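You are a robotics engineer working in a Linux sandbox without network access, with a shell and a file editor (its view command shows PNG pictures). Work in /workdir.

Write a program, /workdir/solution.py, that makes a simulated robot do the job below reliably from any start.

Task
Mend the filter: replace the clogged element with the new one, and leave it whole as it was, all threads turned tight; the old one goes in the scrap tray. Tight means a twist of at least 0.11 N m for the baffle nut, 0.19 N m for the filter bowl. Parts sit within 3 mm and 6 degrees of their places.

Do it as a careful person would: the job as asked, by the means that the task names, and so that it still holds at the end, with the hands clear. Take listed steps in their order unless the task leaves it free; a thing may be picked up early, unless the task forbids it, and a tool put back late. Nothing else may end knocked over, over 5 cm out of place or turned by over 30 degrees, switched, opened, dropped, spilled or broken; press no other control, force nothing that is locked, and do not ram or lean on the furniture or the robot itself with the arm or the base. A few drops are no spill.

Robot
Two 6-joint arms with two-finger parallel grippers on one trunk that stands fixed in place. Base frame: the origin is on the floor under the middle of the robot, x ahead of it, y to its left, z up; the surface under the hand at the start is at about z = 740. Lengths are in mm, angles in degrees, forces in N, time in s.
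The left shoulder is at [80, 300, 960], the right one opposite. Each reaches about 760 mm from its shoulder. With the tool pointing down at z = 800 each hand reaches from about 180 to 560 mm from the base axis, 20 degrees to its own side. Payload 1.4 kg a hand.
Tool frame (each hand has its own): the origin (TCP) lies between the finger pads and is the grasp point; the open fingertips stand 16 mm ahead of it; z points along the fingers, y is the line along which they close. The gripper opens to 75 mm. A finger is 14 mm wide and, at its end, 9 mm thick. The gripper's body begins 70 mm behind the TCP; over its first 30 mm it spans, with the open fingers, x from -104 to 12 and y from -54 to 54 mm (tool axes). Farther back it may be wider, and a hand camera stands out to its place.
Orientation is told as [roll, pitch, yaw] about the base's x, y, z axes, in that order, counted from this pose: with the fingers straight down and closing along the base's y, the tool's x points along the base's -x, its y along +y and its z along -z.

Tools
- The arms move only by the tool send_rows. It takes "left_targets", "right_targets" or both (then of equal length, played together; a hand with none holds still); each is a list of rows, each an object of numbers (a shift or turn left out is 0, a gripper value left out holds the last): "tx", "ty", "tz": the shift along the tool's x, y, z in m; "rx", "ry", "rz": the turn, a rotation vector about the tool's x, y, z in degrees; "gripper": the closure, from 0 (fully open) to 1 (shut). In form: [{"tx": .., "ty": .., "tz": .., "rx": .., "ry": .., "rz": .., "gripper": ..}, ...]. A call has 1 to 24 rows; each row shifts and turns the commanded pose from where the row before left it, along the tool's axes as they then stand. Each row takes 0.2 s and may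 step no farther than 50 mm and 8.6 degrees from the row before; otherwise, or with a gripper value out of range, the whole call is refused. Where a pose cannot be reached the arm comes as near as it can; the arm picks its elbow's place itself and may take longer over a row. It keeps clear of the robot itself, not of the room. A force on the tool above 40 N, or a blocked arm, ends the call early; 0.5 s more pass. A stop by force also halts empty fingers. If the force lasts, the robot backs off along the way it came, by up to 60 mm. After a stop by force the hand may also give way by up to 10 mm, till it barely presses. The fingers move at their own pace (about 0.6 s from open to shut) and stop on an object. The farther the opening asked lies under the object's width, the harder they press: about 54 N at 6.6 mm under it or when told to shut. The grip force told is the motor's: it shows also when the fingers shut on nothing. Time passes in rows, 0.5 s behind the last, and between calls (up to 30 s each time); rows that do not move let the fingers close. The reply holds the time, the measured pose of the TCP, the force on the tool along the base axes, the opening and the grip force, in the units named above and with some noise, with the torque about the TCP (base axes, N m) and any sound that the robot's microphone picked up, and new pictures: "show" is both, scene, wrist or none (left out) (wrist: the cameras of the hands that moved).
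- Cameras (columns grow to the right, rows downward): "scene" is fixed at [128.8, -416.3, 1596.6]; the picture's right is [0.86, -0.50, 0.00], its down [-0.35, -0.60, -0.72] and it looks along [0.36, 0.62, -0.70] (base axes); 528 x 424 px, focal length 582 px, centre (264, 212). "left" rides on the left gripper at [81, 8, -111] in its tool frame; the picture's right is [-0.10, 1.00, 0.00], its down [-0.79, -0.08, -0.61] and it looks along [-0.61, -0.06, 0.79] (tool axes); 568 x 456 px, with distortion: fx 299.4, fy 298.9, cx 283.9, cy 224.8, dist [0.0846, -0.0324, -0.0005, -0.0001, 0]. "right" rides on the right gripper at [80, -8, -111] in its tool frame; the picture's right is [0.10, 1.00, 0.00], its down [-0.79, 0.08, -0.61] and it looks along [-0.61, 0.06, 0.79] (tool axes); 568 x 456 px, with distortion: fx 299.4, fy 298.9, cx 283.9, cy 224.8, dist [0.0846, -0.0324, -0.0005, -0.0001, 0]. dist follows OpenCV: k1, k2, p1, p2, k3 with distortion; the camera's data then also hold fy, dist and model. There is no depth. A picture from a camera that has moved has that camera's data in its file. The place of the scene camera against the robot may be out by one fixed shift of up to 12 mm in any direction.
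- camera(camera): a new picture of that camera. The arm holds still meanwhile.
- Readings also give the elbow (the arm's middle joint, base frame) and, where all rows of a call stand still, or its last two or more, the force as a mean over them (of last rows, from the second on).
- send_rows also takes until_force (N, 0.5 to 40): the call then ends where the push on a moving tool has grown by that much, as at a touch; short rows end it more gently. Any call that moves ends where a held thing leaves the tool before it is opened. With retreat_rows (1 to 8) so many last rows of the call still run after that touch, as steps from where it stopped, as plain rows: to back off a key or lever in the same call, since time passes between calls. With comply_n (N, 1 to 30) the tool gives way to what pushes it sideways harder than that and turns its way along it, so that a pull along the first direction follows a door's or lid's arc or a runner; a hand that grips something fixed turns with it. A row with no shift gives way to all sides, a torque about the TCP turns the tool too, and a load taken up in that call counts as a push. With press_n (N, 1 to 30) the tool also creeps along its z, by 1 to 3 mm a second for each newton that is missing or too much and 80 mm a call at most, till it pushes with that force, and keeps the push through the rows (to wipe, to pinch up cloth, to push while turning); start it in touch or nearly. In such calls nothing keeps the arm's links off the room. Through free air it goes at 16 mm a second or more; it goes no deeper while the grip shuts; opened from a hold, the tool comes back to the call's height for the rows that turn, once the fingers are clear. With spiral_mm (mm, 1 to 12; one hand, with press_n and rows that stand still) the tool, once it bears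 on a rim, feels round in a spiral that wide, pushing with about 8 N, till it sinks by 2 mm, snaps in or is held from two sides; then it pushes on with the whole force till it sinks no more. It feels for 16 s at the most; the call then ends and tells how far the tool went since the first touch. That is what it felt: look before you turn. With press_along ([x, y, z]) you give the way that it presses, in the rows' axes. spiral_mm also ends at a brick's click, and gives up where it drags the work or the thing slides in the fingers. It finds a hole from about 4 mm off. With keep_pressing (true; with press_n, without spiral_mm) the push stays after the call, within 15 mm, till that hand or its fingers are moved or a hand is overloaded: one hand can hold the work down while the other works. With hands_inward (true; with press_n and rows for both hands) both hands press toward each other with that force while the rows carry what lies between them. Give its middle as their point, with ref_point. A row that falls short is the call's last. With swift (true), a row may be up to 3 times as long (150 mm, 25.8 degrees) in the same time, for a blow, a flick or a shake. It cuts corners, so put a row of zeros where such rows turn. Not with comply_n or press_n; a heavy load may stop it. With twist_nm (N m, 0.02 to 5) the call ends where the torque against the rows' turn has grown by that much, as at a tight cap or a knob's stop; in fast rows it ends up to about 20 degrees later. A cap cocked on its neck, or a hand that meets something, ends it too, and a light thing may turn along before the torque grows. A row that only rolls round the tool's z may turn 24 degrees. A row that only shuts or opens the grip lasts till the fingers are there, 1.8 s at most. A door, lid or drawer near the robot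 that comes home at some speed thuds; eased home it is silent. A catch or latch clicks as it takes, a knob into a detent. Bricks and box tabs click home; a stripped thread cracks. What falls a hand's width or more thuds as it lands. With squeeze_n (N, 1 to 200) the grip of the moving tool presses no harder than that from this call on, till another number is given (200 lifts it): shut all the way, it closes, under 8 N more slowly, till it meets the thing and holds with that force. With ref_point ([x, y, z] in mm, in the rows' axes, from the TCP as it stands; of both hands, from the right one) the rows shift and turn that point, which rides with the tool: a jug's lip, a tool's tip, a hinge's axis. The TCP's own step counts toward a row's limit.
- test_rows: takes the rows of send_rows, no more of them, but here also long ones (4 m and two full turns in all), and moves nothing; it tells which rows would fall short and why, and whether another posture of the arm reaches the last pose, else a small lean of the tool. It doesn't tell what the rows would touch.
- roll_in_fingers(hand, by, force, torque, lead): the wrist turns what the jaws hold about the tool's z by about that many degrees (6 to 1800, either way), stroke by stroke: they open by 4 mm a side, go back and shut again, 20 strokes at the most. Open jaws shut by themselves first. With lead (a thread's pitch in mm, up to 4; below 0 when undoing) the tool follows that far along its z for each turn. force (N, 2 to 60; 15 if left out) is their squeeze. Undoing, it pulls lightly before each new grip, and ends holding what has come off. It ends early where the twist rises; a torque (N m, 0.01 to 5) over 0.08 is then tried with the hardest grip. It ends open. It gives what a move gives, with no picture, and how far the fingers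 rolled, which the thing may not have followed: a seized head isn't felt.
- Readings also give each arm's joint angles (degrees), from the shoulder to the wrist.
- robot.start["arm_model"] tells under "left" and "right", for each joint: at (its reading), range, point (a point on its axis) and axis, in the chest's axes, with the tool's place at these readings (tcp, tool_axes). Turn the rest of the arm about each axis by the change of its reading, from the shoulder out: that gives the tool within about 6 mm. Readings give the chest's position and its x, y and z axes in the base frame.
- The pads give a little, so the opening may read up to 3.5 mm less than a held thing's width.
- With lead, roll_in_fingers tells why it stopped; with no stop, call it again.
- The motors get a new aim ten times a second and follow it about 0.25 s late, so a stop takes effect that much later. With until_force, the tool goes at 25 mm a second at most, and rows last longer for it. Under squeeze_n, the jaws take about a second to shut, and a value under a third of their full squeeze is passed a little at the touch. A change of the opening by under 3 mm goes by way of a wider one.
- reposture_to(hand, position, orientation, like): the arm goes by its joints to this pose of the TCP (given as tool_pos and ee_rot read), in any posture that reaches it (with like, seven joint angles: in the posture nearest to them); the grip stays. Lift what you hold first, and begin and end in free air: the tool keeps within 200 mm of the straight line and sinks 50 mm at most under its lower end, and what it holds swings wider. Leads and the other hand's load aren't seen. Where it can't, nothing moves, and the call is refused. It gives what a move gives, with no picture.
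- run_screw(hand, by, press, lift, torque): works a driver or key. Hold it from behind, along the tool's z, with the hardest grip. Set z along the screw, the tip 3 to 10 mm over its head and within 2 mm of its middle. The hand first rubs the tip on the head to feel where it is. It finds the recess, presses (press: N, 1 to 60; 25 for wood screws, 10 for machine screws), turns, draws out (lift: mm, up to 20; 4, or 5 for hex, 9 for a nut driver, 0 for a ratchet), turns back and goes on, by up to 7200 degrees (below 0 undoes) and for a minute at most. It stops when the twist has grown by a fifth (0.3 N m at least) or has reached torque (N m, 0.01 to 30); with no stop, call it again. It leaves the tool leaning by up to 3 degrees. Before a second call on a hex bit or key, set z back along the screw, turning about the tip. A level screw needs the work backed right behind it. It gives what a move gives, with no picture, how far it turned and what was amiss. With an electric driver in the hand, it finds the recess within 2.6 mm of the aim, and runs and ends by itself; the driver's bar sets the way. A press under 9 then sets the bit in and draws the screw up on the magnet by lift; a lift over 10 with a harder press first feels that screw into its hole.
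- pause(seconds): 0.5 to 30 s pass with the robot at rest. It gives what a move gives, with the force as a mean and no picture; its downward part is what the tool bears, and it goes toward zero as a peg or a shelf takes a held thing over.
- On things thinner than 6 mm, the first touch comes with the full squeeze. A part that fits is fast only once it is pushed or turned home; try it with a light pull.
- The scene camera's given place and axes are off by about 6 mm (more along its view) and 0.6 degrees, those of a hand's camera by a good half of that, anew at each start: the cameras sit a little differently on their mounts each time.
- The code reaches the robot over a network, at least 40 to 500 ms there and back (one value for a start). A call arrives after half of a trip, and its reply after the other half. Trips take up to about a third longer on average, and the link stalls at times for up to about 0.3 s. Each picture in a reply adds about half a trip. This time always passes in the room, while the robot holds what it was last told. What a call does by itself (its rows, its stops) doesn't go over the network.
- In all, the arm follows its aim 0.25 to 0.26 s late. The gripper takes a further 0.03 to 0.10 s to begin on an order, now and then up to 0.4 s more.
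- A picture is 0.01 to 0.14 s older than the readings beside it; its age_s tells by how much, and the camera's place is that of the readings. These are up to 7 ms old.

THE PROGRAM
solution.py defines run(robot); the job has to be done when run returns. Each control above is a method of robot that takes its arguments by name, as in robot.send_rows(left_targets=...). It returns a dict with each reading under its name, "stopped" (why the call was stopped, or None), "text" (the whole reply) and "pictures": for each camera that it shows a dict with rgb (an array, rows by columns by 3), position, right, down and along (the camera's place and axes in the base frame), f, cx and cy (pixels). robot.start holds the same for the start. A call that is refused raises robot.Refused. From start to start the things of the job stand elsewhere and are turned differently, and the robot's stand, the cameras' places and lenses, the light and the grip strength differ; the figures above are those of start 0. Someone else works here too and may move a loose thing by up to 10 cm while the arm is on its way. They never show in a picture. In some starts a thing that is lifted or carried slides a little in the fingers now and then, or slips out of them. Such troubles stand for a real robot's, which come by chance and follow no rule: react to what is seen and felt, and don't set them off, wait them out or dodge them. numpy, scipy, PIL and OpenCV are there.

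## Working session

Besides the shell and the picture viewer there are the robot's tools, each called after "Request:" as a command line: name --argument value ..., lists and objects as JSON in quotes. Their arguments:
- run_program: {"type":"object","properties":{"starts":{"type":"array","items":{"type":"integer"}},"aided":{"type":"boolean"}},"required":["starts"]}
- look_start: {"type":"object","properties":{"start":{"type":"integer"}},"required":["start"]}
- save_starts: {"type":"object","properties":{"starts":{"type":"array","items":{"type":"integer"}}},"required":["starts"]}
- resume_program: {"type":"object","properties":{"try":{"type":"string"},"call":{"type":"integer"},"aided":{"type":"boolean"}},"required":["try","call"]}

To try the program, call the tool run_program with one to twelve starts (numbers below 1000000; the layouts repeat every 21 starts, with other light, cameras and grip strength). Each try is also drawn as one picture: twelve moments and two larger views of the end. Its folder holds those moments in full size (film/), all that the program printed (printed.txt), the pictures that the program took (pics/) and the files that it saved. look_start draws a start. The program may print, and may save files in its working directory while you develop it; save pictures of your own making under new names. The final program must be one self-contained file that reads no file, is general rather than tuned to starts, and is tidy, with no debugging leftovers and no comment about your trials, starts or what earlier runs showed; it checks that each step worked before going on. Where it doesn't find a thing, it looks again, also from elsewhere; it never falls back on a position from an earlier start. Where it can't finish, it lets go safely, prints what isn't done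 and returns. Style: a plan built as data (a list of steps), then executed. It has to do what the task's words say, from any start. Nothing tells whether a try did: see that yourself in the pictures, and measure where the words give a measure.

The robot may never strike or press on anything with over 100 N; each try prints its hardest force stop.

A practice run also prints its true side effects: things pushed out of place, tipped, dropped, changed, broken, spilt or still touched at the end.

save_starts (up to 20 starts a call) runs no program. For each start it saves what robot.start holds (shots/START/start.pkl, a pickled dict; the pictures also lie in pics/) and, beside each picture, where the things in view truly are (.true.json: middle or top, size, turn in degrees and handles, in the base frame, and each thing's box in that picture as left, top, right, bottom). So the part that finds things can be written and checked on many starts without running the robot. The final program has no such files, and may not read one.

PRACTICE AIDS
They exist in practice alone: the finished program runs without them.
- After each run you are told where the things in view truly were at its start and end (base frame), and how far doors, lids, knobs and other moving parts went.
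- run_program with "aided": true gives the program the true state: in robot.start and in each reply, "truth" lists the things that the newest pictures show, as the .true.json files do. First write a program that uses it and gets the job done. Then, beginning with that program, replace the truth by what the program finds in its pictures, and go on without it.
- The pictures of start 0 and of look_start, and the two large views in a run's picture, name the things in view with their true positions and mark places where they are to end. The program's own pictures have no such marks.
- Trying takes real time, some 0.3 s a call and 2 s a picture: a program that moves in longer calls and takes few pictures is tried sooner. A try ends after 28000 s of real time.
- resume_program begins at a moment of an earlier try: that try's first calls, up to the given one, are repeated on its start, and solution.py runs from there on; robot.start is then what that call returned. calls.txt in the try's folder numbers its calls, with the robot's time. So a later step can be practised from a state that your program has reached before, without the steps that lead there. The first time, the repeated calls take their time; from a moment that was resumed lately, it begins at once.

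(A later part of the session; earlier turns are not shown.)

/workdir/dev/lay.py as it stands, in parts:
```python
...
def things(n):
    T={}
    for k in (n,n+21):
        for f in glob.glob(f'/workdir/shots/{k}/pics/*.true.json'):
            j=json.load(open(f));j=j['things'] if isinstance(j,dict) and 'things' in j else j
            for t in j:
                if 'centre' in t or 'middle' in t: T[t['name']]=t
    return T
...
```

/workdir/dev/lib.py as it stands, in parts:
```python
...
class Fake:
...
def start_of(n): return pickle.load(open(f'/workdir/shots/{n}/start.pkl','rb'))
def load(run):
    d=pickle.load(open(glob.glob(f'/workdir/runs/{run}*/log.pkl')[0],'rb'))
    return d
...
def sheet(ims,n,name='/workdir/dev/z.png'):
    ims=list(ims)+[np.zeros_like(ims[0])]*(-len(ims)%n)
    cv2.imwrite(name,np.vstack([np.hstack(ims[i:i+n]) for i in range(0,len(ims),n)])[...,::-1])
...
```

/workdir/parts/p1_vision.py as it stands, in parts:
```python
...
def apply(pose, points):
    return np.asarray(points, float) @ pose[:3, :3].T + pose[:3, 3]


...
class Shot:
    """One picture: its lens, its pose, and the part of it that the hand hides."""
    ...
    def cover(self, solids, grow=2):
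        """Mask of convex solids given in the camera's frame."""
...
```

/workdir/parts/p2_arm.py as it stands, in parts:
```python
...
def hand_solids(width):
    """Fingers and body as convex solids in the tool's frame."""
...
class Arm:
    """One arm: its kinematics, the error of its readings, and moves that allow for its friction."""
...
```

```bash
cd /workdir && cat dev/e3.py dev/e5.py dev/sh.py dev/lay.py; cat shots/3/pics/*scene*.true.json | head -c 3000; ls runs/010_start3 runs/008_start3
```

```text
def run(robot):
    robot = Spy(robot)
    try:
        t = truth(robot, "filter bowl")
        place = frame([*t["centre"][:2], 740], turn([0, 0, t["yaw"] + 90]))
        C = place[:3, 3]
        a = Arm(robot, "left")
        a.sync()
        yaw = heading(C - a.pivots[0])
        a.move(shifted(a.pose, [-30, 0, 70]))
        for p, y, tilt in (([340, 200, 990], -10, 5), ([330, 110, 990], -40, 5), ([310, 50, 990], -55, 10)):
            goto(a, np.array(p), y, tilt)
            s = a.look(); note_fit("fingers", a.find_fingers(s))
        goto(a, C - 110 * level(yaw) + 190 * UP, yaw, 10)
        s = a.look(); note_fit("fingers", a.find_fingers(s))
        goto(a, C - 70 * level(yaw) + 130 * UP)
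        a.locate(a.look(), whole_outline, place, 40)
        g = goto(a, C + 107 * UP, speed=15); a.settle(g)
        a.locate(a.look(), whole_outline, place)
        h = unscrew(a, place, 107, 2, 25, 75, lambda eye: base_outline(eye, [drum(27, 55, 155)]), "filter bowl")
        a.locate(a.look(), lambda eye: base_outline(eye, [drum(27, 55, 155)]), place); show_truth(robot, "filter bowl")
        a.follow(swing(C + (107 + h + 8) * UP, yaw + 65, yaw, rise=10), wait=2)
        a.look(); show_truth(robot, "filter bowl")
        goto(a, C + 175 * UP, speed=10)
        a.look(); show_truth(robot, "filter bowl")
        checkpoint("bowl_off", robot, dict(a=a, place=place))
        spot = apply(place, [-110, -110, 0])
        goto(a, spot + 175 * UP)
        g = goto(a, spot + 62 * UP); a.settle(g)
        a.look(); show_truth(robot, "filter bowl")
        goto(a, spot + 46 * UP, speed=4, free=False)
        a.look(); show_truth(robot, "filter bowl")
        a.jaws(75)
        a.look(); show_truth(robot, "filter bowl")
        goto(a, spot + 70 * UP - 70 * level(heading(spot - a.pivots[0])))
        a.look()
        goto(a, spot + 170 * UP - 70 * level(heading(spot - a.pivots[0])))
        a.look()
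        goto(a, C - 40 * level(yaw) + 170 * UP)
        a.locate(a.look(), open_outline, place, 30)
        g = goto(a, C + 114 * UP, speed=15, jaws=55); a.settle(g)
        a.locate(a.look(), open_outline, place)
        a.settle(g)
        checkpoint("at_nut", robot, dict(a=a, place=place))
        h = unscrew(a, place, 114, 1, 20, 55, open_outline, "baffle nut", 24)
        a.locate(a.look(), open_outline, place); show_truth(robot, "baffle nut")
        checkpoint("nut_free", robot, dict(a=a, place=place, h=h))
        if h:
            goto(a, C + (114 + h + 20) * UP, yaw + 65, speed=5)
            a.locate(a.look(), open_outline, place); show_truth(robot, "baffle nut")
            a.follow(swing(C + (114 + h + 20) * UP, yaw + 65, yaw, rise=10), wait=2)
            a.locate(a.look(), open_outline, place); show_truth(robot, "baffle nut")
        checkpoint("nut_off", robot, dict(a=a, place=place, h=h))
    finally:
        dump()


def run(robot):
    robot = Spy(robot)
    try:
        S = restore("008*/cp_nut_off.pkl", robot)
        a, place = S["a"], S["place"]
        C = place[:3, 3]; yaw = heading(C - a.pivots[0])
        a.sync(); a.friction = np.c_[np.zeros(6), a.BAND]
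        grip = inv(tool_at(18 * UP, 0, 30))
        outline = lambda eye: open_outline(eye)
        for attempt in range(4):
            for z in (116, 110, 106):
                a.move(hold_at(grip, C + z * UP, yaw), speed=4)
                s = a.look(); grip = held(a, s, nut_outline, grip); a.locate(s, outline, place)
                print("  est", attitude(a.pose @ grip)); show_truth(robot, "baffle nut")
            a.move(hold_at(grip, C + 102 * UP, yaw), speed=2, push=2.5, free=False)
            s = a.look(); g2 = held(a, s, nut_outline, grip); a.locate(s, outline, place)
            print("  est", attitude(a.pose @ g2)); show_truth(robot, "baffle nut")
            P = hold_at(grip, C + 102 * UP, yaw)
            path = orbit(P, C, 65)
            a.follow(path, wait=2, push=2.5, free=False)
            s = a.look(); g2 = held(a, s, nut_outline, grip); a.locate(s, outline, place)
            print("  est", attitude(a.pose @ g2)); show_truth(robot, "baffle nut")
            P = hold_at(grip, C + 102 * UP, yaw + 65)
            a.follow(orbit(P, C, -130), wait=2, push=2.5, free=False)
            s = a.look(); g2 = held(a, s, nut_outline, grip); a.locate(s, outline, place)
            print("  est", attitude(a.pose @ g2)); show_truth(robot, "baffle nut")
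            if not lift_test(a):
                break
            a.follow(orbit(hold_at(grip, C + 118 * UP, yaw - 65), C, 65), wait=2)
        else:
            return
        checkpoint("caught", robot, dict(a=a, place=place))
        h = 5.6
        for k in range(18):
            print("stroke", k)
            P = C + (110 + h) * UP
            a.follow(swing(P, yaw - 65, yaw + 65), wait=2, jaws=50, free=False)
            if k in (0, 3):
                a.locate(a.look(), outline, place); show_truth(robot, "baffle nut")
            a.follow(swing(P, yaw + 65, yaw - 65, rise=-.36), wait=2, jaws=0, squeeze=8, free=False)
            h = max(h - .36, 0)
            if k > 12:
                tz(a, 2)
                a.locate(a.look(), outline, place); show_truth(robot, "baffle nut")
            if k == 13:
                checkpoint("near", robot, dict(a=a, place=place))
        checkpoint("snug", robot, dict(a=a, place=place))
        P = C + 110 * UP
        a.follow(swing(P, yaw - 65, yaw + 10), wait=2, jaws=50, free=False)
        for sq in (5, 8, 12, 18, 28, 200):
            print("squeeze", sq)
            a.follow(swing(P, yaw + 10, yaw, step=2), wait=2, jaws=0, squeeze=sq, free=False)
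            a.follow(swing(P, yaw, yaw - 20, step=3), wait=0, free=False)
            tz(a, 3)
            a.look(); show_truth(robot, "baffle nut")
            a.follow(swing(P, yaw - 20, yaw + 10), wait=2, jaws=50, free=False)
    finally:
        dump()
# sh.py run ncols scale x0 y0 x1 y1 dots idx...
import sys;sys.path.insert(0,'/workdir/dev')
from lib import *
d=load(sys.argv[1]);n=int(sys.argv[2]);k=float(sys.argv[3]);box=list(map(int,sys.argv[4:8]));ims=[]
for i in map(int,sys.argv[9:]):
    r=d['shots'][i];ims.append(draw(r['shot']['rgb'],[e for f in r['fits'] for e in dots(f[2])] if sys.argv[8]=='1' else [],k,box,f"{i} t={r['time']}"))
sheet(ims,n)
import json,glob,numpy as np,cv2
def things(n):
    T={}
    for k in (n,n+21):
        for f in glob.glob(f'/workdir/shots/{k}/pics/*.true.json'):
            j=json.load(open(f));j=j['things'] if isinstance(j,dict) and 'things' in j else j
            for t in j:
                if 'centre' in t or 'middle' in t: T[t['name']]=t
    return T
if __name__=='__main__':
  ims=[]
  for n in range(21):
    im=np.full((420,330,3),255,np.uint8);P=lambda p:(int((p[0])*.35),int((500-p[1])*.35))
    T=things(n)
    for nm,t in T.items():
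        c=t.get('centre',t.get('middle'));s=t['size'];y=np.radians(t['yaw']);R=np.array([[np.cos(y),-np.sin(y)],[np.sin(y),np.cos(y)]])
        pts=np.array([P(np.array(c[:2])+R@[i*s[0]/2,j*s[1]/2]) for i,j in ((1,1),(1,-1),(-1,-1),(-1,1))])
        cv2.polylines(im,[pts],True,{'element':(0,160,0),'scrap tray':(0,0,255),'filter bowl':(255,0,0),'leaflet':(0,0,0)}.get(nm,(170,170,170)),1)
    for s in (1,-1): cv2.circle(im,P((60,300*s)),4,(0,0,0));cv2.circle(im,P((60,300*s)),int(600*.35),(220,220,220));cv2.circle(im,P((397,300*s)),3,(255,0,255))
    cv2.putText(im,str(n),(5,15),0,.5,0);ims.append(im)
    print(n,[ (nm,T[nm].get('centre')[:2],T[nm]['yaw']) for nm in ('element','leaflet') if nm in T])
  cv2.imwrite('/workdir/dev/z.png',np.vstack([np.hstack(ims[i:i+7]) for i in (0,7,14)]))
{"time_s": 0.0, "things": [{"name": "element", "centre": [283.0, -1.0, 756.0], "size": [25.0, 25.0, 32.0], "yaw": -79.0, "tilt": 0, "foot_top_z": [740.0, 772.0], "box": [292, 261, 304, 274]}, {"name": "baffle nut", "centre": [437.0, -55.0, 842.0], "size": [32.0, 32.0, 13.0], "yaw": -135.0, "tilt": 0, "foot_top_z": [836.0, 849.0], "box": [287, 179, 302, 194]}, {"name": "filter bowl", "centre": [437.0, -55.0, 844.0], "size": [53.0, 53.0, 92.0], "yaw": -135.0, "tilt": 0, "foot_top_z": [798.0, 890.0], "box": [282, 172, 307, 202]}, {"name": "scrap tray", "top": [600.0, 65.0, 744.0], "size": [134.0, 104.0], "yaw": -135.0}, {"name": "leaflet", "centre": [600.0, -344.0, 873.0], "size": [420.0, 193.0, 265.0], "yaw": -143.0, "tilt": 0, "foot_top_z": [740.0, 1005.0], "box": [280, 0, 524, 166]}, {"name": "scrap tray", "centre": [600.0, 65.0, 757.0], "size": [140.0, 110.0, 35.0], "yaw": -135.0, "tilt": 0, "foot_top_z": [740.0, 775.0], "box": [180, 119, 253, 184]}]}runs/008_start3:
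calls.txt
cp_at_nut.pkl
cp_bowl_off.pkl
cp_nut_free.pkl
cp_nut_off.pkl
film
film.png
log.pkl
pics
printed.txt
solution.py

runs/010_start3:
calls.txt
cp_caught.pkl
cp_near.pkl
cp_snug.pkl
film
film.png
log.pkl
pics
printed.txt
solution.py
```

View /workdir/start0/pics/000_scene.png

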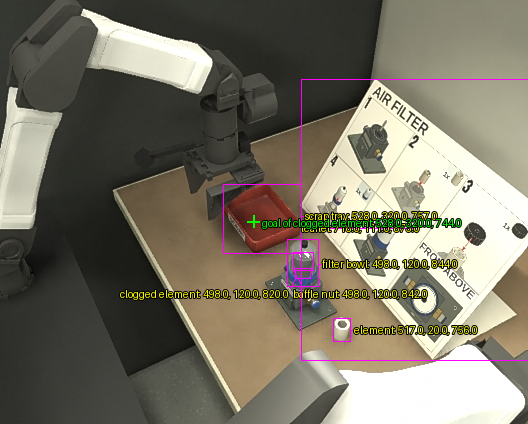

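```bash
cd /workdir && head -70 runs/010_start3/printed.txt | cut -c1-230; sed -n 165,185p runs/010_start3/calls.txt | cut -c1-200
```

```text
  168 t=433.8 l p=[433.2  -53.81 883.71] lead=[-0.13 -0.4   0.58 -0.58 -0.14  0.05] F=[1.8, -1.7, 0.6] T=[0.04, 0.02, -0.01] w=31.0 g=16.0  
  169 t=435.4 l p=[435.9  -54.17 874.28] lead=[-0.29  1.16  1.25 -1.46  0.43  0.71] F=[0.3, 0.4, 1.0] T=[0.04, 0.03, -0.01] w=31.0 g=16.5  
  fit#0 held x=[ 0.89  0.02 -0.32 -0.06 -0.09  0.03] share=1.00 n=34 merit=0.99
  fit#0 locate x=[ 0.74 -0.61  1.3  -0.06  0.11 -0.05] share=0.95 n=62 merit=0.85
  est [435.89 -53.96 857.43] axis [ 0.18 -0.47]
  TRUTH baffle nut [436.0, -54.0, 864.0] yaw -158.0 tilt 1 [857.0, 870.0]
  171 t=437.3 l p=[436.08 -55.8  867.79] lead=[-0.16  1.1   1.2  -1.47 -0.06  0.71] F=[0.0, -0.5, 1.1] T=[0.0, 0.04, -0.01] w=31.0 g=15.5  
  fit#1 held x=[ 0.05  0.01 -0.08 -0.06  0.06  0.04] share=0.85 n=29 merit=0.83
  fit#1 locate x=[0.44 0.83 0.03 0.1  0.   0.03] share=0.90 n=61 merit=0.82
  est [435.7  -54.13 849.71] axis [ 0.21 -0.48]
  TRUTH baffle nut [436.0, -55.0, 856.0] yaw -158.0 tilt 0 [849.0, 863.0]
  173 t=439.1 l p=[436.46 -55.11 862.92] lead=[-0.05  1.29  0.6  -0.95 -0.01  0.05] F=[0.5, 0.3, 0.3] T=[0.01, 0.04, 0.02] w=31.0 g=16.0  
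  fit#2 held x=[ 0.01  0.03  0.01 -0.01 -0.13  0.01] share=0.76 n=26 merit=0.74
  fit#2 locate x=[ 0.17  0.1  -0.03  0.06  0.01 -0.04] share=0.94 n=64 merit=0.85
  est [435.88 -54.25 844.76] axis [-0.07 -0.07]
  TRUTH baffle nut [436.0, -55.0, 851.0] yaw -158.0 tilt 1 [844.0, 858.0]
  175 t=441.1 l p=[437.72 -55.88 860.98] lead=[-0.02  2.23 -0.36  0.2  -0.    0.11] F=[-1.2, 2.8, 3.1] T=[0.05, -0.03, -0.03] w=30.3 g=15.7  
  fit#3 held x=[-1.56  0.03  0.75  0.   -0.56 -0.  ] share=0.77 n=27 merit=0.71
  fit#3 locate x=[-0.01  0.06  0.27  0.07 -0.01 -0.02] share=0.94 n=63 merit=0.87
  est [438.27 -56.22 843.25] axis [-0.57  0.32]
  TRUTH baffle nut [438.0, -57.0, 850.0] yaw -151.0 tilt 1 [843.0, 857.0]
  177 t=444.6 l p=[440.6  -55.44 860.84] lead=[ 0.35  1.93  0.06  1.32 -0.13  0.5 ] F=[-0.9, 3.1, 2.1] T=[-0.01, 0.08, -0.05] w=30.2 g=16.0  
  fit#4 held x=[-1.45  0.09  0.54  0.04 -0.43 -0.02] share=0.77 n=27 merit=0.75
  fit#4 locate x=[ 1.92  0.33 -0.59 -0.46 -0.61  0.21] share=0.98 n=45 merit=0.89
  est [443.17 -55.08 842.38] axis [-1.26  0.62]
  TRUTH baffle nut [443.0, -55.0, 850.0] yaw -85.0 tilt 1 [843.0, 857.0]
  179 t=450.1 l p=[438.38 -53.67 858.95] lead=[-0.07  2.   -0.39  1.13 -0.5  -0.96] F=[-3.0, 2.4, 1.8] T=[0.01, 0.02, 0.06] w=30.1 g=16.5  
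  fit#5 held x=[-1.41  0.05  0.34  0.03 -0.55 -0.02] share=0.76 n=26 merit=0.74
  fit#5 locate x=[-1.19 -0.68  0.34 -0.06 -0.05 -0.32] share=0.94 n=46 merit=0.82
  est [437.23 -54.57 841.55] axis [-0.07  0.14]
  TRUTH baffle nut [437.0, -55.0, 848.0] yaw 147.0 tilt 0 [842.0, 855.0]
  181 t=451.9 l p=[437.33 -54.59 861.58] lead=[-0.04 -1.55 -1.6   1.5  -0.04  0.32] F=[-1.1, 0.8, -6.5] T=[-0.07, -0.08, 0.03] w=30.1 g=15.9  
    rise 2.300586490398132
  182 t=452.7 l p=[437.22 -54.97 860.38] lead=[-0.04 -0.08 -0.13  0.23 -0.01 -0.05] F=[0.4, 0.0, -2.4] T=[-0.05, 0.03, 0.03] w=30.1 g=15.8  
CHECKPOINT caught call 182
stroke 0
  183 t=458.0 l p=[436.11 -54.55 855.01] lead=[ 0.18  1.84 -2.21  1.53  0.54  0.71] F=[-2.3, 3.4, -0.3] T=[-0.06, 0.0, -0.02] w=50.5 g=0.1  
  fit#6 locate x=[ 0.66  0.86 -0.5   0.04  0.15  0.26] share=0.96 n=50 merit=0.87
  TRUTH baffle nut [437.0, -55.0, 848.0] yaw 147.0 tilt 0 [842.0, 855.0]
  185 t=464.8 l p=[437.8  -54.63 855.27] lead=[-0.19  1.4  -1.26  1.09 -0.73 -1.13] F=[-2.0, 2.1, 0.3] T=[-0.04, 0.06, 0.02] w=31.1 g=10.7  
stroke 1
  186 t=470.1 l p=[437.32 -54.81 856.  ] lead=[ 0.34  1.58 -1.39  1.05  0.81  1.05] F=[-1.7, 2.7, 0.1] T=[-0.01, 0.01, -0.05] w=50.1 g=0.1  
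  187 t=476.6 l p=[437.89 -53.93 855.96] lead=[-0.21  1.69 -1.52  1.17 -1.   -1.2 ] F=[-2.6, 1.6, -1.3] T=[0.12, 0.16, 0.05] w=31.1 g=10.4  
stroke 2
  188 t=481.9 l p=[436.5 -54.1 855.5] lead=[ 0.29  1.94 -2.1   1.42  0.71  1.02] F=[-1.6, 3.8, -0.4] T=[-0.02, -0.01, -0.02] w=50.1 g=0.1  
  189 t=488.4 l p=[437.9  -53.54 855.96] lead=[-0.17  1.44 -0.94  0.57 -0.99 -1.21] F=[-2.0, 1.6, -0.4] T=[0.08, 0.11, 0.03] w=30.6 g=10.6  
stroke 3
  190 t=493.7 l p=[436.61 -54.61 856.  ] lead=[ 0.26  1.78 -1.6   1.01  0.68  0.87] F=[-2.2, 3.5, -0.5] T=[-0.01, -0.03, -0.03] w=49.4 g=0.0  
  fit#7 locate x=[-0.2  -0.13 -0.43  0.05 -0.03  0.14] share=0.96 n=49 merit=0.90
  TRUTH baffle nut [437.0, -55.0, 847.0] yaw 119.0 tilt 0 [841.0, 854.0]
  192 t=500.4 l p=[437.77 -53.55 854.65] lead=[-0.16  1.75 -1.77  1.4  -0.96 -1.54] F=[-1.8, 1.9, -0.2] T=[0.06, 0.16, 0.04] w=30.9 g=11.0  
stroke 4
  193 t=505.7 l p=[436.01 -54.45 855.77] lead=[ 0.22  2.07 -2.12  1.35  0.67  0.96] F=[-3.0, 3.2, -1.4] T=[-0.02, -0.02, 0.02] w=49.7 g=0.1  
  194 t=512.2 l p=[437.58 -53.67 856.06] lead=[-0.12  1.93 -1.74  1.21 -0.75 -1.27] F=[-2.1, 1.2, 0.2] T=[0.1, 0.16, 0.01] w=31.6 g=11.6  
stroke 5
  195 t=517.5 l p=[435.99 -54.13 855.07] lead=[ 0.24  2.13 -2.32  1.44  0.64  0.7 ] F=[-2.2, 3.7, -0.3] T=[0.0, 0.01, -0.05] w=50.3 g=0.0  
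  196 t=524.0 l p=[437.77 -53.77 854.76] lead=[-0.17  1.65 -1.39  0.97 -0.89 -1.06] F=[-2.5, 1.4, -0.2] T=[0.12, 0.09, 0.04] w=30.7 g=10.3  
stroke 6
  197 t=529.4 l p=[436.38 -53.73 854.68] lead=[ 0.32  2.   -2.05  1.21  0.72  0.72] F=[-2.2, 3.5, -0.4] T=[-0.06, 0.02, -0.02] w=49.7 g=0.1  
  198 t=535.9 l p=[437.47 -54.15 854.86] lead=[-0.15  1.99 -1.99  1.57 -0.71 -1.55] F=[-2.3, 2.5, -0.1] T=[0.06, 0.19, 0.04] w=30.7 g=10.9  
stroke 7
  199 t=541.2 l p=[436.28 -53.63 854.48] lead=[ 0.33  2.13 -2.27  1.4   0.76  0.95] F=[-2.6, 2.8, -0.6] T=[-0.02, 0.0, -0.03] w=49.7 g=0.0  
  200 t=547.8 l p=[437.76 -53.35 854.76] lead=[-0.09  2.01 -1.96  1.43 -0.79 -1.45] F=[-1.9, 2.4, -0.2] T=[0.05, 0.14, 0.04] w=31.5 g=8.7  
stroke 8
  201 t=553.1 l p=[436.   -54.95 854.87] lead=[ 0.31  1.88 -1.58  0.89  1.05  0.79] F=[-1.9, 3.3, 0.6] T=[-0.03, 0.01, -0.03] w=50.3 g=0.0  
  202 t=559.6 l p=[437.64 -53.45 854.66] lead=[-0.13  2.23 -2.3   1.67 -0.84 -1.2 ] F=[-2.2, 1.6, 0.7] T=[0.12, 0.16, 0.04] w=30.8 g=10.8  
stroke 9
  203 t=565.0 l p=[435.58 -54.34 853.99] lead=[ 0.33  1.8  -1.52  0.67  1.08  0.69] F=[-2.9, 3.5, -0.2] T=[-0.03, 0.0, -0.06] w=50.1 g=0.1  
  204 t=571.5 l p=[437.66 -53.46 854.17] lead=[-0.05  1.83 -1.59  1.08 -0.6  -1.34] F=[-1.2, 1.4, 0.5] T=[0.05, 0.16, 0.05] w=30.7 g=11.1  
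stroke 10
165 429.4 s camera
166 432.7 s send_rows
167 432.9 s camera
168 433.8 s reposture_to
169 435.4 s send_rows
170 435.5 s camera
171 437.3 s send_rows
172 437.4 s camera
173 439.1 s send_rows
174 439.2 s camera
175 441.1 s send_rows
176 441.2 s camera
177 444.6 s send_rows
178 444.8 s camera
179 450.1 s send_rows
180 450.2 s camera
181 451.9 s send_rows
182 452.7 s send_rows
183 458.0 s send_rows
184 458.1 s camera
185 464.8 s send_rows
```

```bash
cd /workdir && head -50 runs/009_start3/printed.txt | cut -c1-230; python3 - <<'E'
import sys;sys.path.insert(0,'dev')
from lib import *
s=start_of(3);print(s['arm_model']['left']);print([k for k in s])
E
```

```text
  1 t=0.8 l p=[397.3 304.2 883.7] lead=[ 0.05 -0.02  0.03 -0.01  0.    0.05] F=[0.6, 0.1, 0.5] T=[0.02, 0.01, 0.02] w=74.9 g=0.1  
  2 t=3.1 l p=[340.3 201.3 962.2] lead=[ 0.47 -0.99  1.08 -0.94  0.68  0.66] F=[2.2, 0.2, 0.0] T=[-0.02, 0.05, -0.03] w=74.9 g=0.1  
  3 t=5.1 l p=[339.4 202.4 968.3] lead=[ 0.26  0.72  0.64 -0.72 -0.26 -0.44] F=[-0.2, -0.6, 1.0] T=[0.0, 0.04, 0.04] w=74.9 g=0.0  
hop with turn
  4 t=8.1 l p=[344.7 201.  960.9] lead=[ 0.21 -1.8   1.44 -0.31 -0.82 -1.66] F=[1.4, 0.1, -0.1] T=[0.02, -0.06, 0.01] w=74.9 g=0.0  
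  5 t=10.2 l p=[340.  201.7 969.5] lead=[ 0.03  0.56  1.05 -0.97 -0.56 -0.64] F=[-0.4, -0.5, 1.9] T=[0.03, 0.04, 0.02] w=74.9 g=0.0  
square with turn
  6 t=14.6 l p=[344.7 201.  963.1] lead=[ 0.34 -0.77  0.76  0.45 -0.26 -0.45] F=[1.8, 0.1, 0.8] T=[0.02, 0.01, -0.01] w=74.9 g=0.1  
  7 t=16.6 l p=[338.3 202.4 967.9] lead=[ 0.06  0.77  0.57 -0.9  -0.5  -0.52] F=[0.0, -0.1, 2.3] T=[0.0, 0.01, 0.05] w=74.9 g=0.1  
jaws
  8 t=20.7 l p=[338.8 201.9 966.8] lead=[-0.01  0.61  0.45 -0.62 -0.53 -0.58] F=[-0.5, 0.0, 0.4] T=[0.02, 0.04, 0.03] w=20.3 g=0.1  
  9 t=21.9 l p=[338.7 201.9 966.7] lead=[ 0.    0.63  0.41 -0.6  -0.48 -0.49] F=[0.4, -0.1, 0.2] T=[-0.01, 0.04, 0.0] w=74.3 g=0.0  
  10 t=26.1 l p=[338.5 201.9 966.3] lead=[-0.01  0.57  0.39 -0.62 -0.49 -0.5 ] F=[0.5, 0.6, 0.9] T=[0.04, 0.05, 0.0] w=19.0 g=0.0  
  11 t=27.3 l p=[338.6 201.9 966.2] lead=[-0.01  0.55  0.39 -0.6  -0.48 -0.5 ] F=[0.0, -0.8, 1.0] T=[0.07, 0.04, 0.02] w=75.2 g=0.0  
  12 t=29.4 l p=[339.59 201.5  968.  ] lead=[ 0.02  0.43  0.87 -0.86 -0.46 -0.65] F=[0.2, 1.1, 0.5] T=[0.02, 0.03, 0.06] w=75.2 g=0.0  
small
  13 t=34.6 l p=[341.7 201.5 963. ] lead=[ 0.22  0.52 -0.2  -0.41  0.65  0.77] F=[-0.2, 0.5, 0.0] T=[-0.04, -0.02, -0.03] w=75.2 g=0.0  
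  14 t=36.7 l p=[340.5 201.6 969.2] lead=[ 0.    0.35  1.18 -1.   -0.7  -0.93] F=[-0.8, 0.4, 0.0] T=[-0.03, 0.02, 0.01] w=75.2 g=0.1  
swings
  15 t=39.1 l p=[339.6  200.6  957.71] lead=[ 0.58  0.91 -1.4   1.76  1.22  3.  ] F=[-1.1, 1.0, -1.2] T=[0.0, 0.0, -0.04] w=75.2 g=0.1  
  16 t=41.6 l p=[338.2 200.6 961.2] lead=[-0.26 -0.89  0.74 -0.74 -1.31 -2.67] F=[0.7, -1.0, 1.0] T=[0.0, 0.0, 0.02] w=75.2 g=0.0  
  17 t=44.0 l p=[340.1 199.3 957.8] lead=[ 0.24  0.65 -1.14  1.66  0.94  2.92] F=[-1.3, 1.5, -0.5] T=[-0.01, 0.01, -0.04] w=75.2 g=0.1  
  18 t=46.5 l p=[339.1 201.2 961.1] lead=[-0.09 -1.13  0.94 -0.81 -1.32 -2.7 ] F=[1.5, -0.3, 0.7] T=[0.03, 0.05, 0.02] w=75.2 g=0.1  
  19 t=49.0 l p=[340.1 200.3 957.5] lead=[ 0.5   0.78 -1.33  1.83  1.11  3.1 ] F=[-1.1, 0.7, -1.4] T=[-0.06, 0.0, -0.02] w=75.2 g=0.1  
  20 t=51.5 l p=[338.8 200.9 961.6] lead=[-0.17 -1.08  1.01 -0.93 -1.31 -2.67] F=[1.5, -1.0, 1.3] T=[0.02, 0.03, 0.02] w=75.2 g=0.0  
  21 t=53.5 l p=[339.9 202.  968.5] lead=[ 0.01  0.5   0.9  -0.86 -0.71 -0.75] F=[0.4, -0.8, 0.7] T=[0.02, 0.05, 0.02] w=75.2 g=0.0  
{'at': [-0.33, 26.57, 0.0, 93.76, 59.38, 90.52, -0.65], 'range': [[-148.0, 173.0], [-88.0, 118.0], [0.0, 0.0], [2.0, 175.0], [-88.0, 88.0], [2.0, 178.0], [-118.0, 118.0]], 'point': [[60.0, 300.0, -40.9], [80.0, 300.1, 0.0], [80.0, 300.1, 0.0], [198.1, 300.8, 236.1], [439.8, 302.2, 164.2], [479.7, 302.5, 90.4], [440.4, 302.5, 54.9]], 'axis': [[0.0, 0.0, -1.0], [-0.0058, 1.0, 0.0], [0.0, 0.0, 0.0], [-0.0058, 1.0, 0.0], [-0.0058, 1.0, 0.0], [1.0, 0.0058, 0.0051], [-0.005, -0.0091, 0.9999]], 'slides': [False, False, False, False, False, False, False], 'tcp': [397.0, 304.0, -76.3], 'tool_axes': [[-1.0, 0.0054, -0.005], [0.0054, 0.9999, 0.0091], [0.005, 0.0091, -0.9999]]}
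['stopped', 'text', 'time', 'left_tool_pos', 'left_ee_rot', 'left_force', 'left_ft_torque', 'left_width', 'left_grasp_force', 'left_joint angles', 'left_elbow', 'right_tool_pos', 'right_ee_rot', 'right_force', 'right_ft_torque', 'right_width', 'right_grasp_force', 'right_joint angles', 'right_elbow', 'chest position', 'chest axes', 'pictures', 'arm_model']
```

```bash
cd /workdir && cat > dev/t.py <<'E'
import sys;sys.path.insert(0,'/workdir/dev')
from lib import *
ims=[]
for n in (0,1,5,7,10,16):
    s=start_of(n)
    ims+= [cv2.resize(s['pictures'][h]['rgb'],None,fx=.7,fy=.7,interpolation=cv2.INTER_AREA)[::-1,::-1] for h in ('left','right')]
d=load('008')
ims+=[cv2.resize(d['shots'][i]['shot']['rgb'],None,fx=.7,fy=.7,interpolation=cv2.INTER_AREA)[::-1,::-1] for i in range(4)]
sheet(ims,4)
E
python3 dev/t.py
```

```text
(no output)
```

View /workdir/dev/z.png

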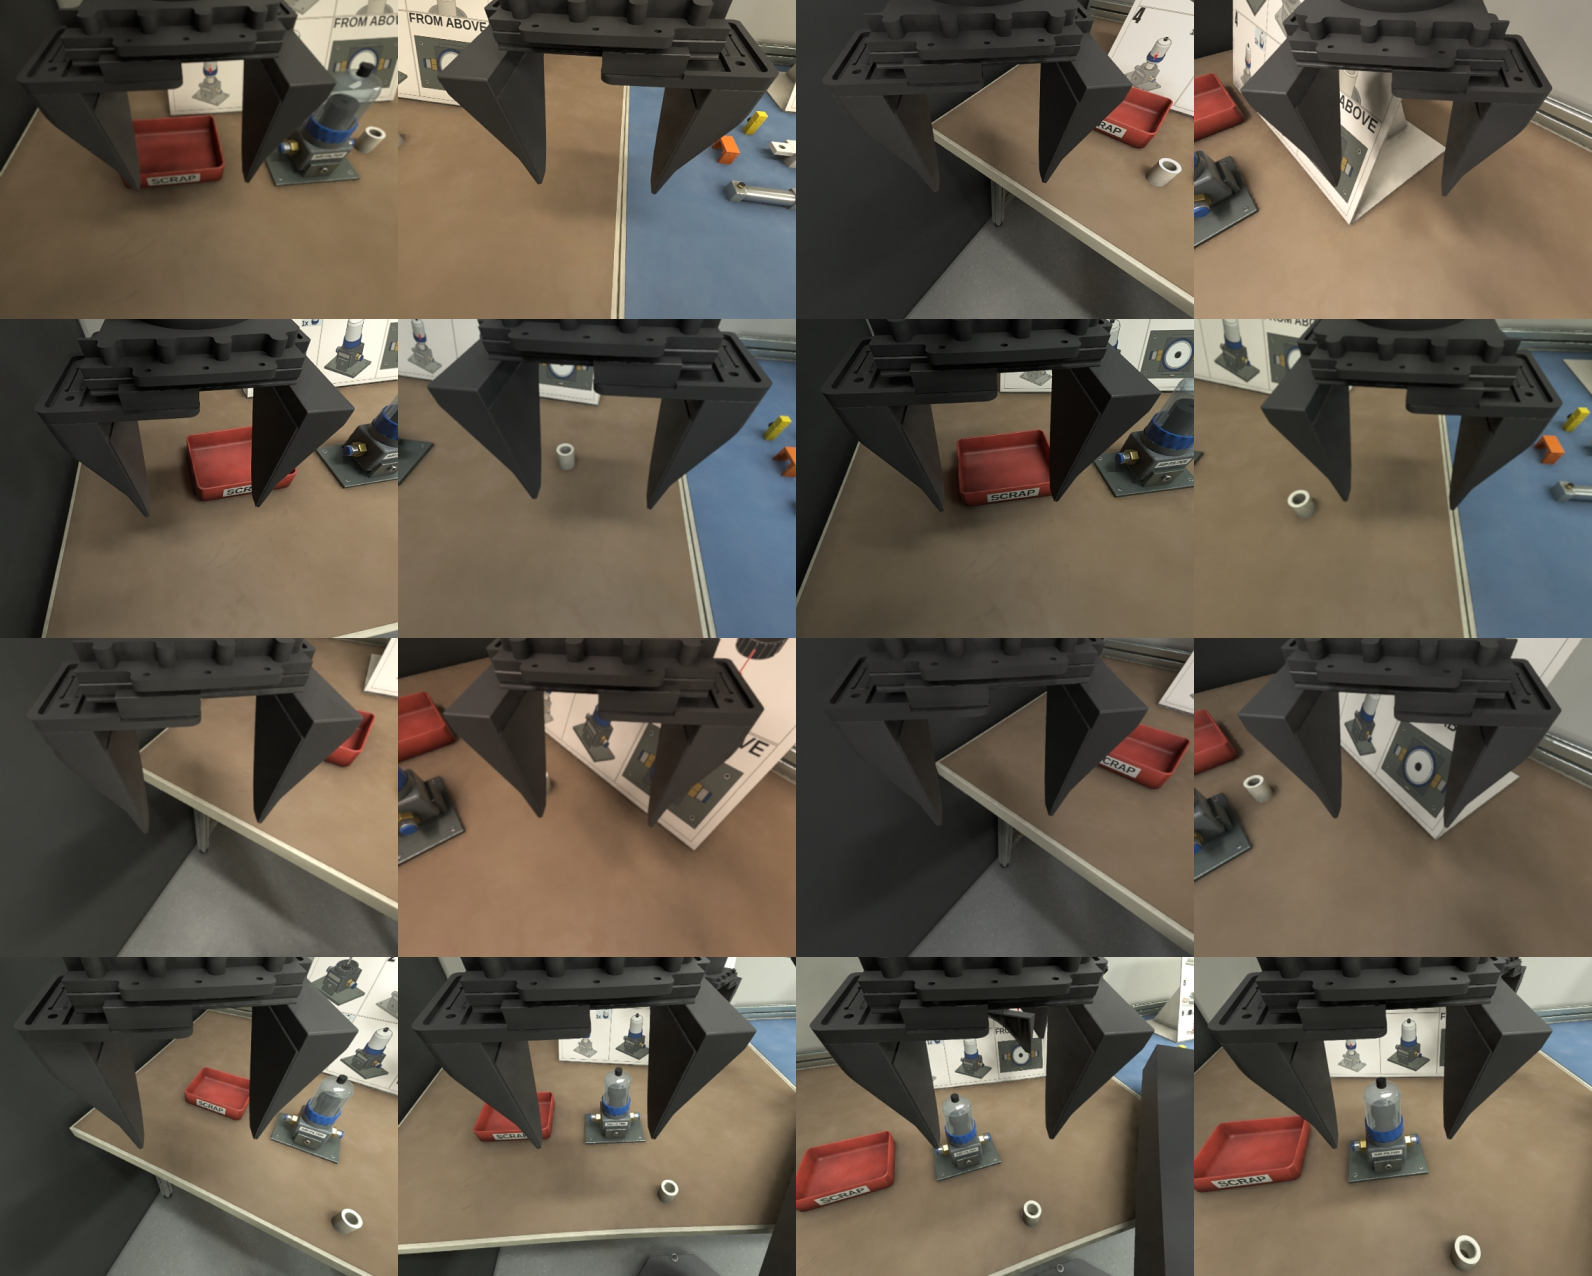

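```bash
cd /workdir && cat > dev/t.py <<'E'
import sys;sys.path.insert(0,'/workdir/dev')
from lib import *
from lay import things
for n in range(0,40,1):
    s=start_of(n);T=things(n%21);out=[]
    for h in ('left','right'):
        a=Arm(Fake(s),h);sh=Shot(s['pictures'][h]);sh.hidden=sh.cover([apply(inv(a.mount),x) for x in hand_solids(a.width)],3)
        c=sh.channels[sh.hidden==0];L=c[:,0];r=c[:,1]/(L+1);b=c[:,2]/(L+1)
        t=(r>.1)&(r<.5)&(b<-.1)&(L>40)
        if t.sum()<2000: out.append('-');continue
        m=np.median(np.c_[L,r,b][t],0);p=(L>m[0]*1.25)&(r<m[1]*.7)
        sd=np.percentile(np.c_[L/m[0],r-m[1],b-m[2]][t],[2,98],axis=0).T.ravel()
        out.append(f"{m} {sd} paper {np.median(np.c_[L/m[0],r-m[1],b-m[2]][p],0) if p.sum()>3000 else ''}")
    print(n,' | '.join(out))
E
python3 dev/t.py
```

```text
0 [91.54  0.2  -0.36] [ 0.63  1.32 -0.03  0.03 -0.03  0.04] paper [ 1.81 -0.15  0.22] | [118.43   0.22  -0.38] [ 0.81  1.08 -0.03  0.02 -0.02  0.04] paper [ 1.67 -0.15  0.2 ]
1 [125.     0.18  -0.31] [ 0.53  1.08 -0.03  0.03 -0.03  0.04] paper [ 1.76 -0.15  0.24] | [127.47   0.2   -0.32] [ 0.59  1.22 -0.03  0.03 -0.03  0.04] paper [ 1.55 -0.14  0.19]
2 [89.33  0.19 -0.28] [ 0.64  1.3  -0.03  0.03 -0.03  0.04] paper [ 1.6  -0.17  0.22] | [107.47   0.17  -0.3 ] [ 0.78  1.1  -0.03  0.02 -0.02  0.04] paper [ 1.7  -0.15  0.2 ]
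3 [132.12   0.15  -0.3 ] [ 0.59  1.08 -0.02  0.04 -0.03  0.03] paper  | [114.2    0.12  -0.27] [ 0.67  1.11 -0.02  0.03 -0.03  0.03] paper [ 1.58 -0.12  0.19]
4 [82.15  0.15 -0.28] [ 0.69  1.27 -0.02  0.04 -0.03  0.04] paper  | [95.12  0.16 -0.3 ] [ 0.86  1.09 -0.02  0.02 -0.02  0.04] paper [ 1.73 -0.14  0.2 ]
5 [114.16   0.16  -0.29] [ 0.49  1.21 -0.03  0.04 -0.04  0.04] paper  | [103.44   0.14  -0.27] [ 0.79  1.07 -0.02  0.02 -0.03  0.04] paper [ 1.68 -0.14  0.16]
6 [135.19   0.16  -0.26] [ 0.63  1.06 -0.02  0.03 -0.03  0.03] paper  | [114.67   0.15  -0.26] [ 0.61  1.11 -0.02  0.02 -0.03  0.03] paper [ 1.57 -0.13  0.19]
7 [90.14  0.14 -0.28] [ 0.6   1.24 -0.03  0.03 -0.03  0.04] paper  | [106.77   0.15  -0.31] [ 0.74  1.06 -0.03  0.02 -0.03  0.04] paper [ 1.57 -0.14  0.18]
8 [127.7    0.19  -0.3 ] [ 0.59  1.08 -0.03  0.04 -0.03  0.03] paper [ 1.89 -0.15  0.21] | [102.25   0.18  -0.28] [ 0.66  1.25 -0.02  0.02 -0.03  0.04] paper [ 1.4  -0.14  0.19]
9 [170.78   0.18  -0.31] [ 0.55  1.06 -0.02  0.02 -0.02  0.03] paper [ 1.48 -0.18  0.3 ] | [117.92   0.19  -0.31] [ 0.64  1.11 -0.03  0.03 -0.03  0.04] paper [ 1.4  -0.15  0.2 ]
10 [141.4    0.2   -0.33] [ 0.59  1.06 -0.05  0.03 -0.03  0.06] paper [ 1.67 -0.16  0.2 ] | [113.67   0.28  -0.37] [ 0.53  1.75 -0.16  0.02 -0.03  0.19] paper [ 1.63 -0.15  0.19]
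11 [133.52   0.13  -0.33] [ 0.51  1.07 -0.02  0.03 -0.03  0.03] paper  | [133.01   0.13  -0.3 ] [ 0.66  1.17 -0.03  0.02 -0.03  0.04] paper [ 1.42 -0.13  0.19]
12 - | [92.67  0.11 -0.23] [ 0.72  1.13 -0.01  0.02 -0.03  0.03] paper [ 1.68 -0.13  0.2 ]
13 [110.87   0.11  -0.25] [ 0.53  1.19 -0.01  0.04 -0.03  0.04] paper  | [114.65   0.1   -0.23] [ 0.85  1.07 -0.    0.01 -0.02  0.03] paper [ 1.69 -0.14  0.19]
14 [106.06   0.17  -0.34] [ 0.53  1.21 -0.03  0.03 -0.04  0.04] paper  | [116.43   0.17  -0.36] [ 0.78  1.05 -0.03  0.02 -0.03  0.03] paper [ 1.66 -0.14  0.19]
15 [115.49   0.1   -0.22] [ 0.45  1.11 -0.    0.37 -0.11  0.05] paper [ 1.77 -0.15  0.22] | [97.91  0.14 -0.25] [ 0.71  1.12 -0.02  0.02 -0.03  0.04] paper [ 1.43 -0.14  0.19]
16 [99.33  0.18 -0.28] [ 0.67  1.07 -0.02  0.02 -0.02  0.03] paper [ 1.71 -0.14  0.17] | [95.77  0.16 -0.27] [ 0.74  1.17 -0.02  0.02 -0.03  0.03] paper [ 1.56 -0.14  0.19]
17 [114.85   0.11  -0.25] [ 0.52  1.24 -0.01  0.04 -0.04  0.04] paper  | [127.97   0.1   -0.28] [ 0.83  1.06 -0.    0.02 -0.02  0.03] paper [ 1.56 -0.14  0.18]
18 [130.12   0.17  -0.29] [ 0.5   1.07 -0.02  0.03 -0.03  0.03] paper  | [117.45   0.19  -0.29] [ 0.58  1.06 -0.03  0.02 -0.03  0.04] paper [ 1.58 -0.14  0.19]
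19 [124.35   0.13  -0.26] [ 0.51  1.06 -0.02  0.03 -0.03  0.03] paper  | [106.94   0.17  -0.29] [ 0.63  1.16 -0.02  0.02 -0.03  0.03] paper [ 1.57 -0.14  0.19]
20 [91.44  0.19 -0.3 ] [ 0.53  1.2  -0.03  0.04 -0.04  0.05] paper [ 2.17 -0.15  0.21] | [107.32   0.25  -0.36] [ 0.77  1.48 -0.14  0.02 -0.03  0.15] paper [ 1.7  -0.15  0.19]
21 [99.51  0.18 -0.3 ] [ 0.62  1.26 -0.02  0.04 -0.03  0.04] paper [ 1.82 -0.16  0.24] | [132.48   0.14  -0.27] [ 0.77  1.07 -0.03  0.02 -0.03  0.05] paper [ 1.62 -0.14  0.22]
22 [123.9    0.17  -0.34] [ 0.56  1.09 -0.02  0.03 -0.03  0.03] paper [ 1.8  -0.14  0.21] | [105.18   0.17  -0.34] [ 0.66  1.15 -0.02  0.02 -0.03  0.03] paper [ 1.45 -0.14  0.19]
23 [94.82  0.12 -0.22] [ 0.62  1.32 -0.02  0.03 -0.03  0.04] paper [ 1.66 -0.16  0.21] | [99.2   0.1  -0.25] [ 0.86  1.07 -0.    0.02 -0.02  0.03] paper [ 1.7  -0.15  0.21]
24 [127.28   0.17  -0.29] [ 0.51  1.06 -0.02  0.03 -0.03  0.04] paper  | [108.26   0.18  -0.29] [ 0.63  1.13 -0.02  0.02 -0.03  0.03] paper [ 1.49 -0.14  0.19]
25 [60.27  0.12 -0.24] [ 0.69  1.47 -0.02  0.36 -0.12  0.09] paper [ 1.64 -0.06  0.04] | [104.96   0.12  -0.23] [ 0.84  1.1  -0.02  0.02 -0.02  0.03] paper [ 1.68 -0.13  0.2 ]
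26 [100.06   0.24  -0.38] [ 0.54  1.23 -0.04  0.04 -0.04  0.05] paper  | [101.21   0.17  -0.33] [ 0.81  1.13 -0.03  0.02 -0.03  0.04] paper [ 1.34 -0.16  0.2 ]
27 [113.74   0.11  -0.24] [ 0.58  1.15 -0.01  0.2  -0.04  0.03] paper  | [123.44   0.12  -0.25] [ 0.65  1.08 -0.02  0.03 -0.03  0.03] paper [ 1.54 -0.12  0.18]
28 [89.91  0.16 -0.3 ] [ 0.58  1.3  -0.02  0.03 -0.03  0.04] paper  | [107.33   0.16  -0.29] [ 0.77  1.08 -0.03  0.02 -0.03  0.05] paper [ 1.6  -0.14  0.18]
29 [117.68   0.21  -0.35] [ 0.51  1.08 -0.04  0.03 -0.03  0.04] paper [ 1.74 -0.15  0.21] | [99.16  0.17 -0.31] [ 0.62  1.16 -0.02  0.02 -0.03  0.03] paper [ 1.34 -0.15  0.2 ]
30 [130.49   0.12  -0.25] [ 0.49  1.07 -0.02  0.02 -0.02  0.03] paper [ 1.74 -0.12  0.22] | [100.24   0.11  -0.23] [ 0.64  1.24 -0.01  0.02 -0.02  0.03] paper [ 1.36 -0.13  0.2 ]
31 [119.15   0.17  -0.32] [ 0.57  1.08 -0.02  0.02 -0.02  0.03] paper [ 1.63 -0.15  0.17] | [101.04   0.2   -0.33] [ 0.6   1.15 -0.03  0.02 -0.03  0.04] paper [ 1.7  -0.14  0.19]
32 [150.61   0.11  -0.25] [ 0.63  1.06 -0.01  0.18 -0.04  0.03] paper [ 1.63 -0.12  0.2 ] | [105.27   0.14  -0.23] [ 0.7   1.18 -0.02  0.02 -0.02  0.04] paper [ 1.52 -0.14  0.19]
33 [108.26   0.12  -0.27] [ 0.53  1.07 -0.02  0.02 -0.03  0.03] paper [ 1.71 -0.13  0.17] | [105.64   0.14  -0.29] [ 0.65  1.11 -0.02  0.02 -0.03  0.03] paper [ 1.61 -0.13  0.19]
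34 [88.1   0.19 -0.35] [ 0.54  1.29 -0.03  0.04 -0.04  0.05] paper  | [89.4   0.17 -0.34] [ 0.81  1.18 -0.03  0.02 -0.03  0.04] paper [ 1.34 -0.35  0.58]
35 [114.97   0.16  -0.29] [ 0.51  1.27 -0.03  0.04 -0.04  0.05] paper  | [140.17   0.19  -0.3 ] [ 0.77  1.07 -0.03  0.02 -0.03  0.04] paper [ 1.68 -0.15  0.19]
36 [134.71   0.11  -0.24] [ 0.49  1.12 -0.01  0.34 -0.08  0.03] paper [ 1.76 -0.14  0.21] | [102.47   0.16  -0.3 ] [ 0.69  1.18 -0.02  0.02 -0.03  0.03] paper [ 1.33 -0.14  0.19]
37 [113.37   0.18  -0.35] [ 0.65  1.07 -0.02  0.05 -0.03  0.03] paper [ 1.71 -0.15  0.19] | [99.5   0.2  -0.38] [ 0.67  1.15 -0.02  0.02 -0.03  0.03] paper [ 1.4  -0.16  0.19]
38 [88.14  0.13 -0.23] [ 0.64  1.24 -0.02  0.03 -0.03  0.04] paper  | [109.23   0.2   -0.3 ] [ 0.82  1.08 -0.03  0.02 -0.02  0.04] paper [ 1.57 -0.15  0.17]
39 [122.42   0.11  -0.25] [ 0.52  1.07 -0.01  0.04 -0.03  0.03] paper  | [106.45   0.14  -0.27] [ 0.65  1.07 -0.02  0.02 -0.03  0.03] paper [ 1.53 -0.14  0.19]
```

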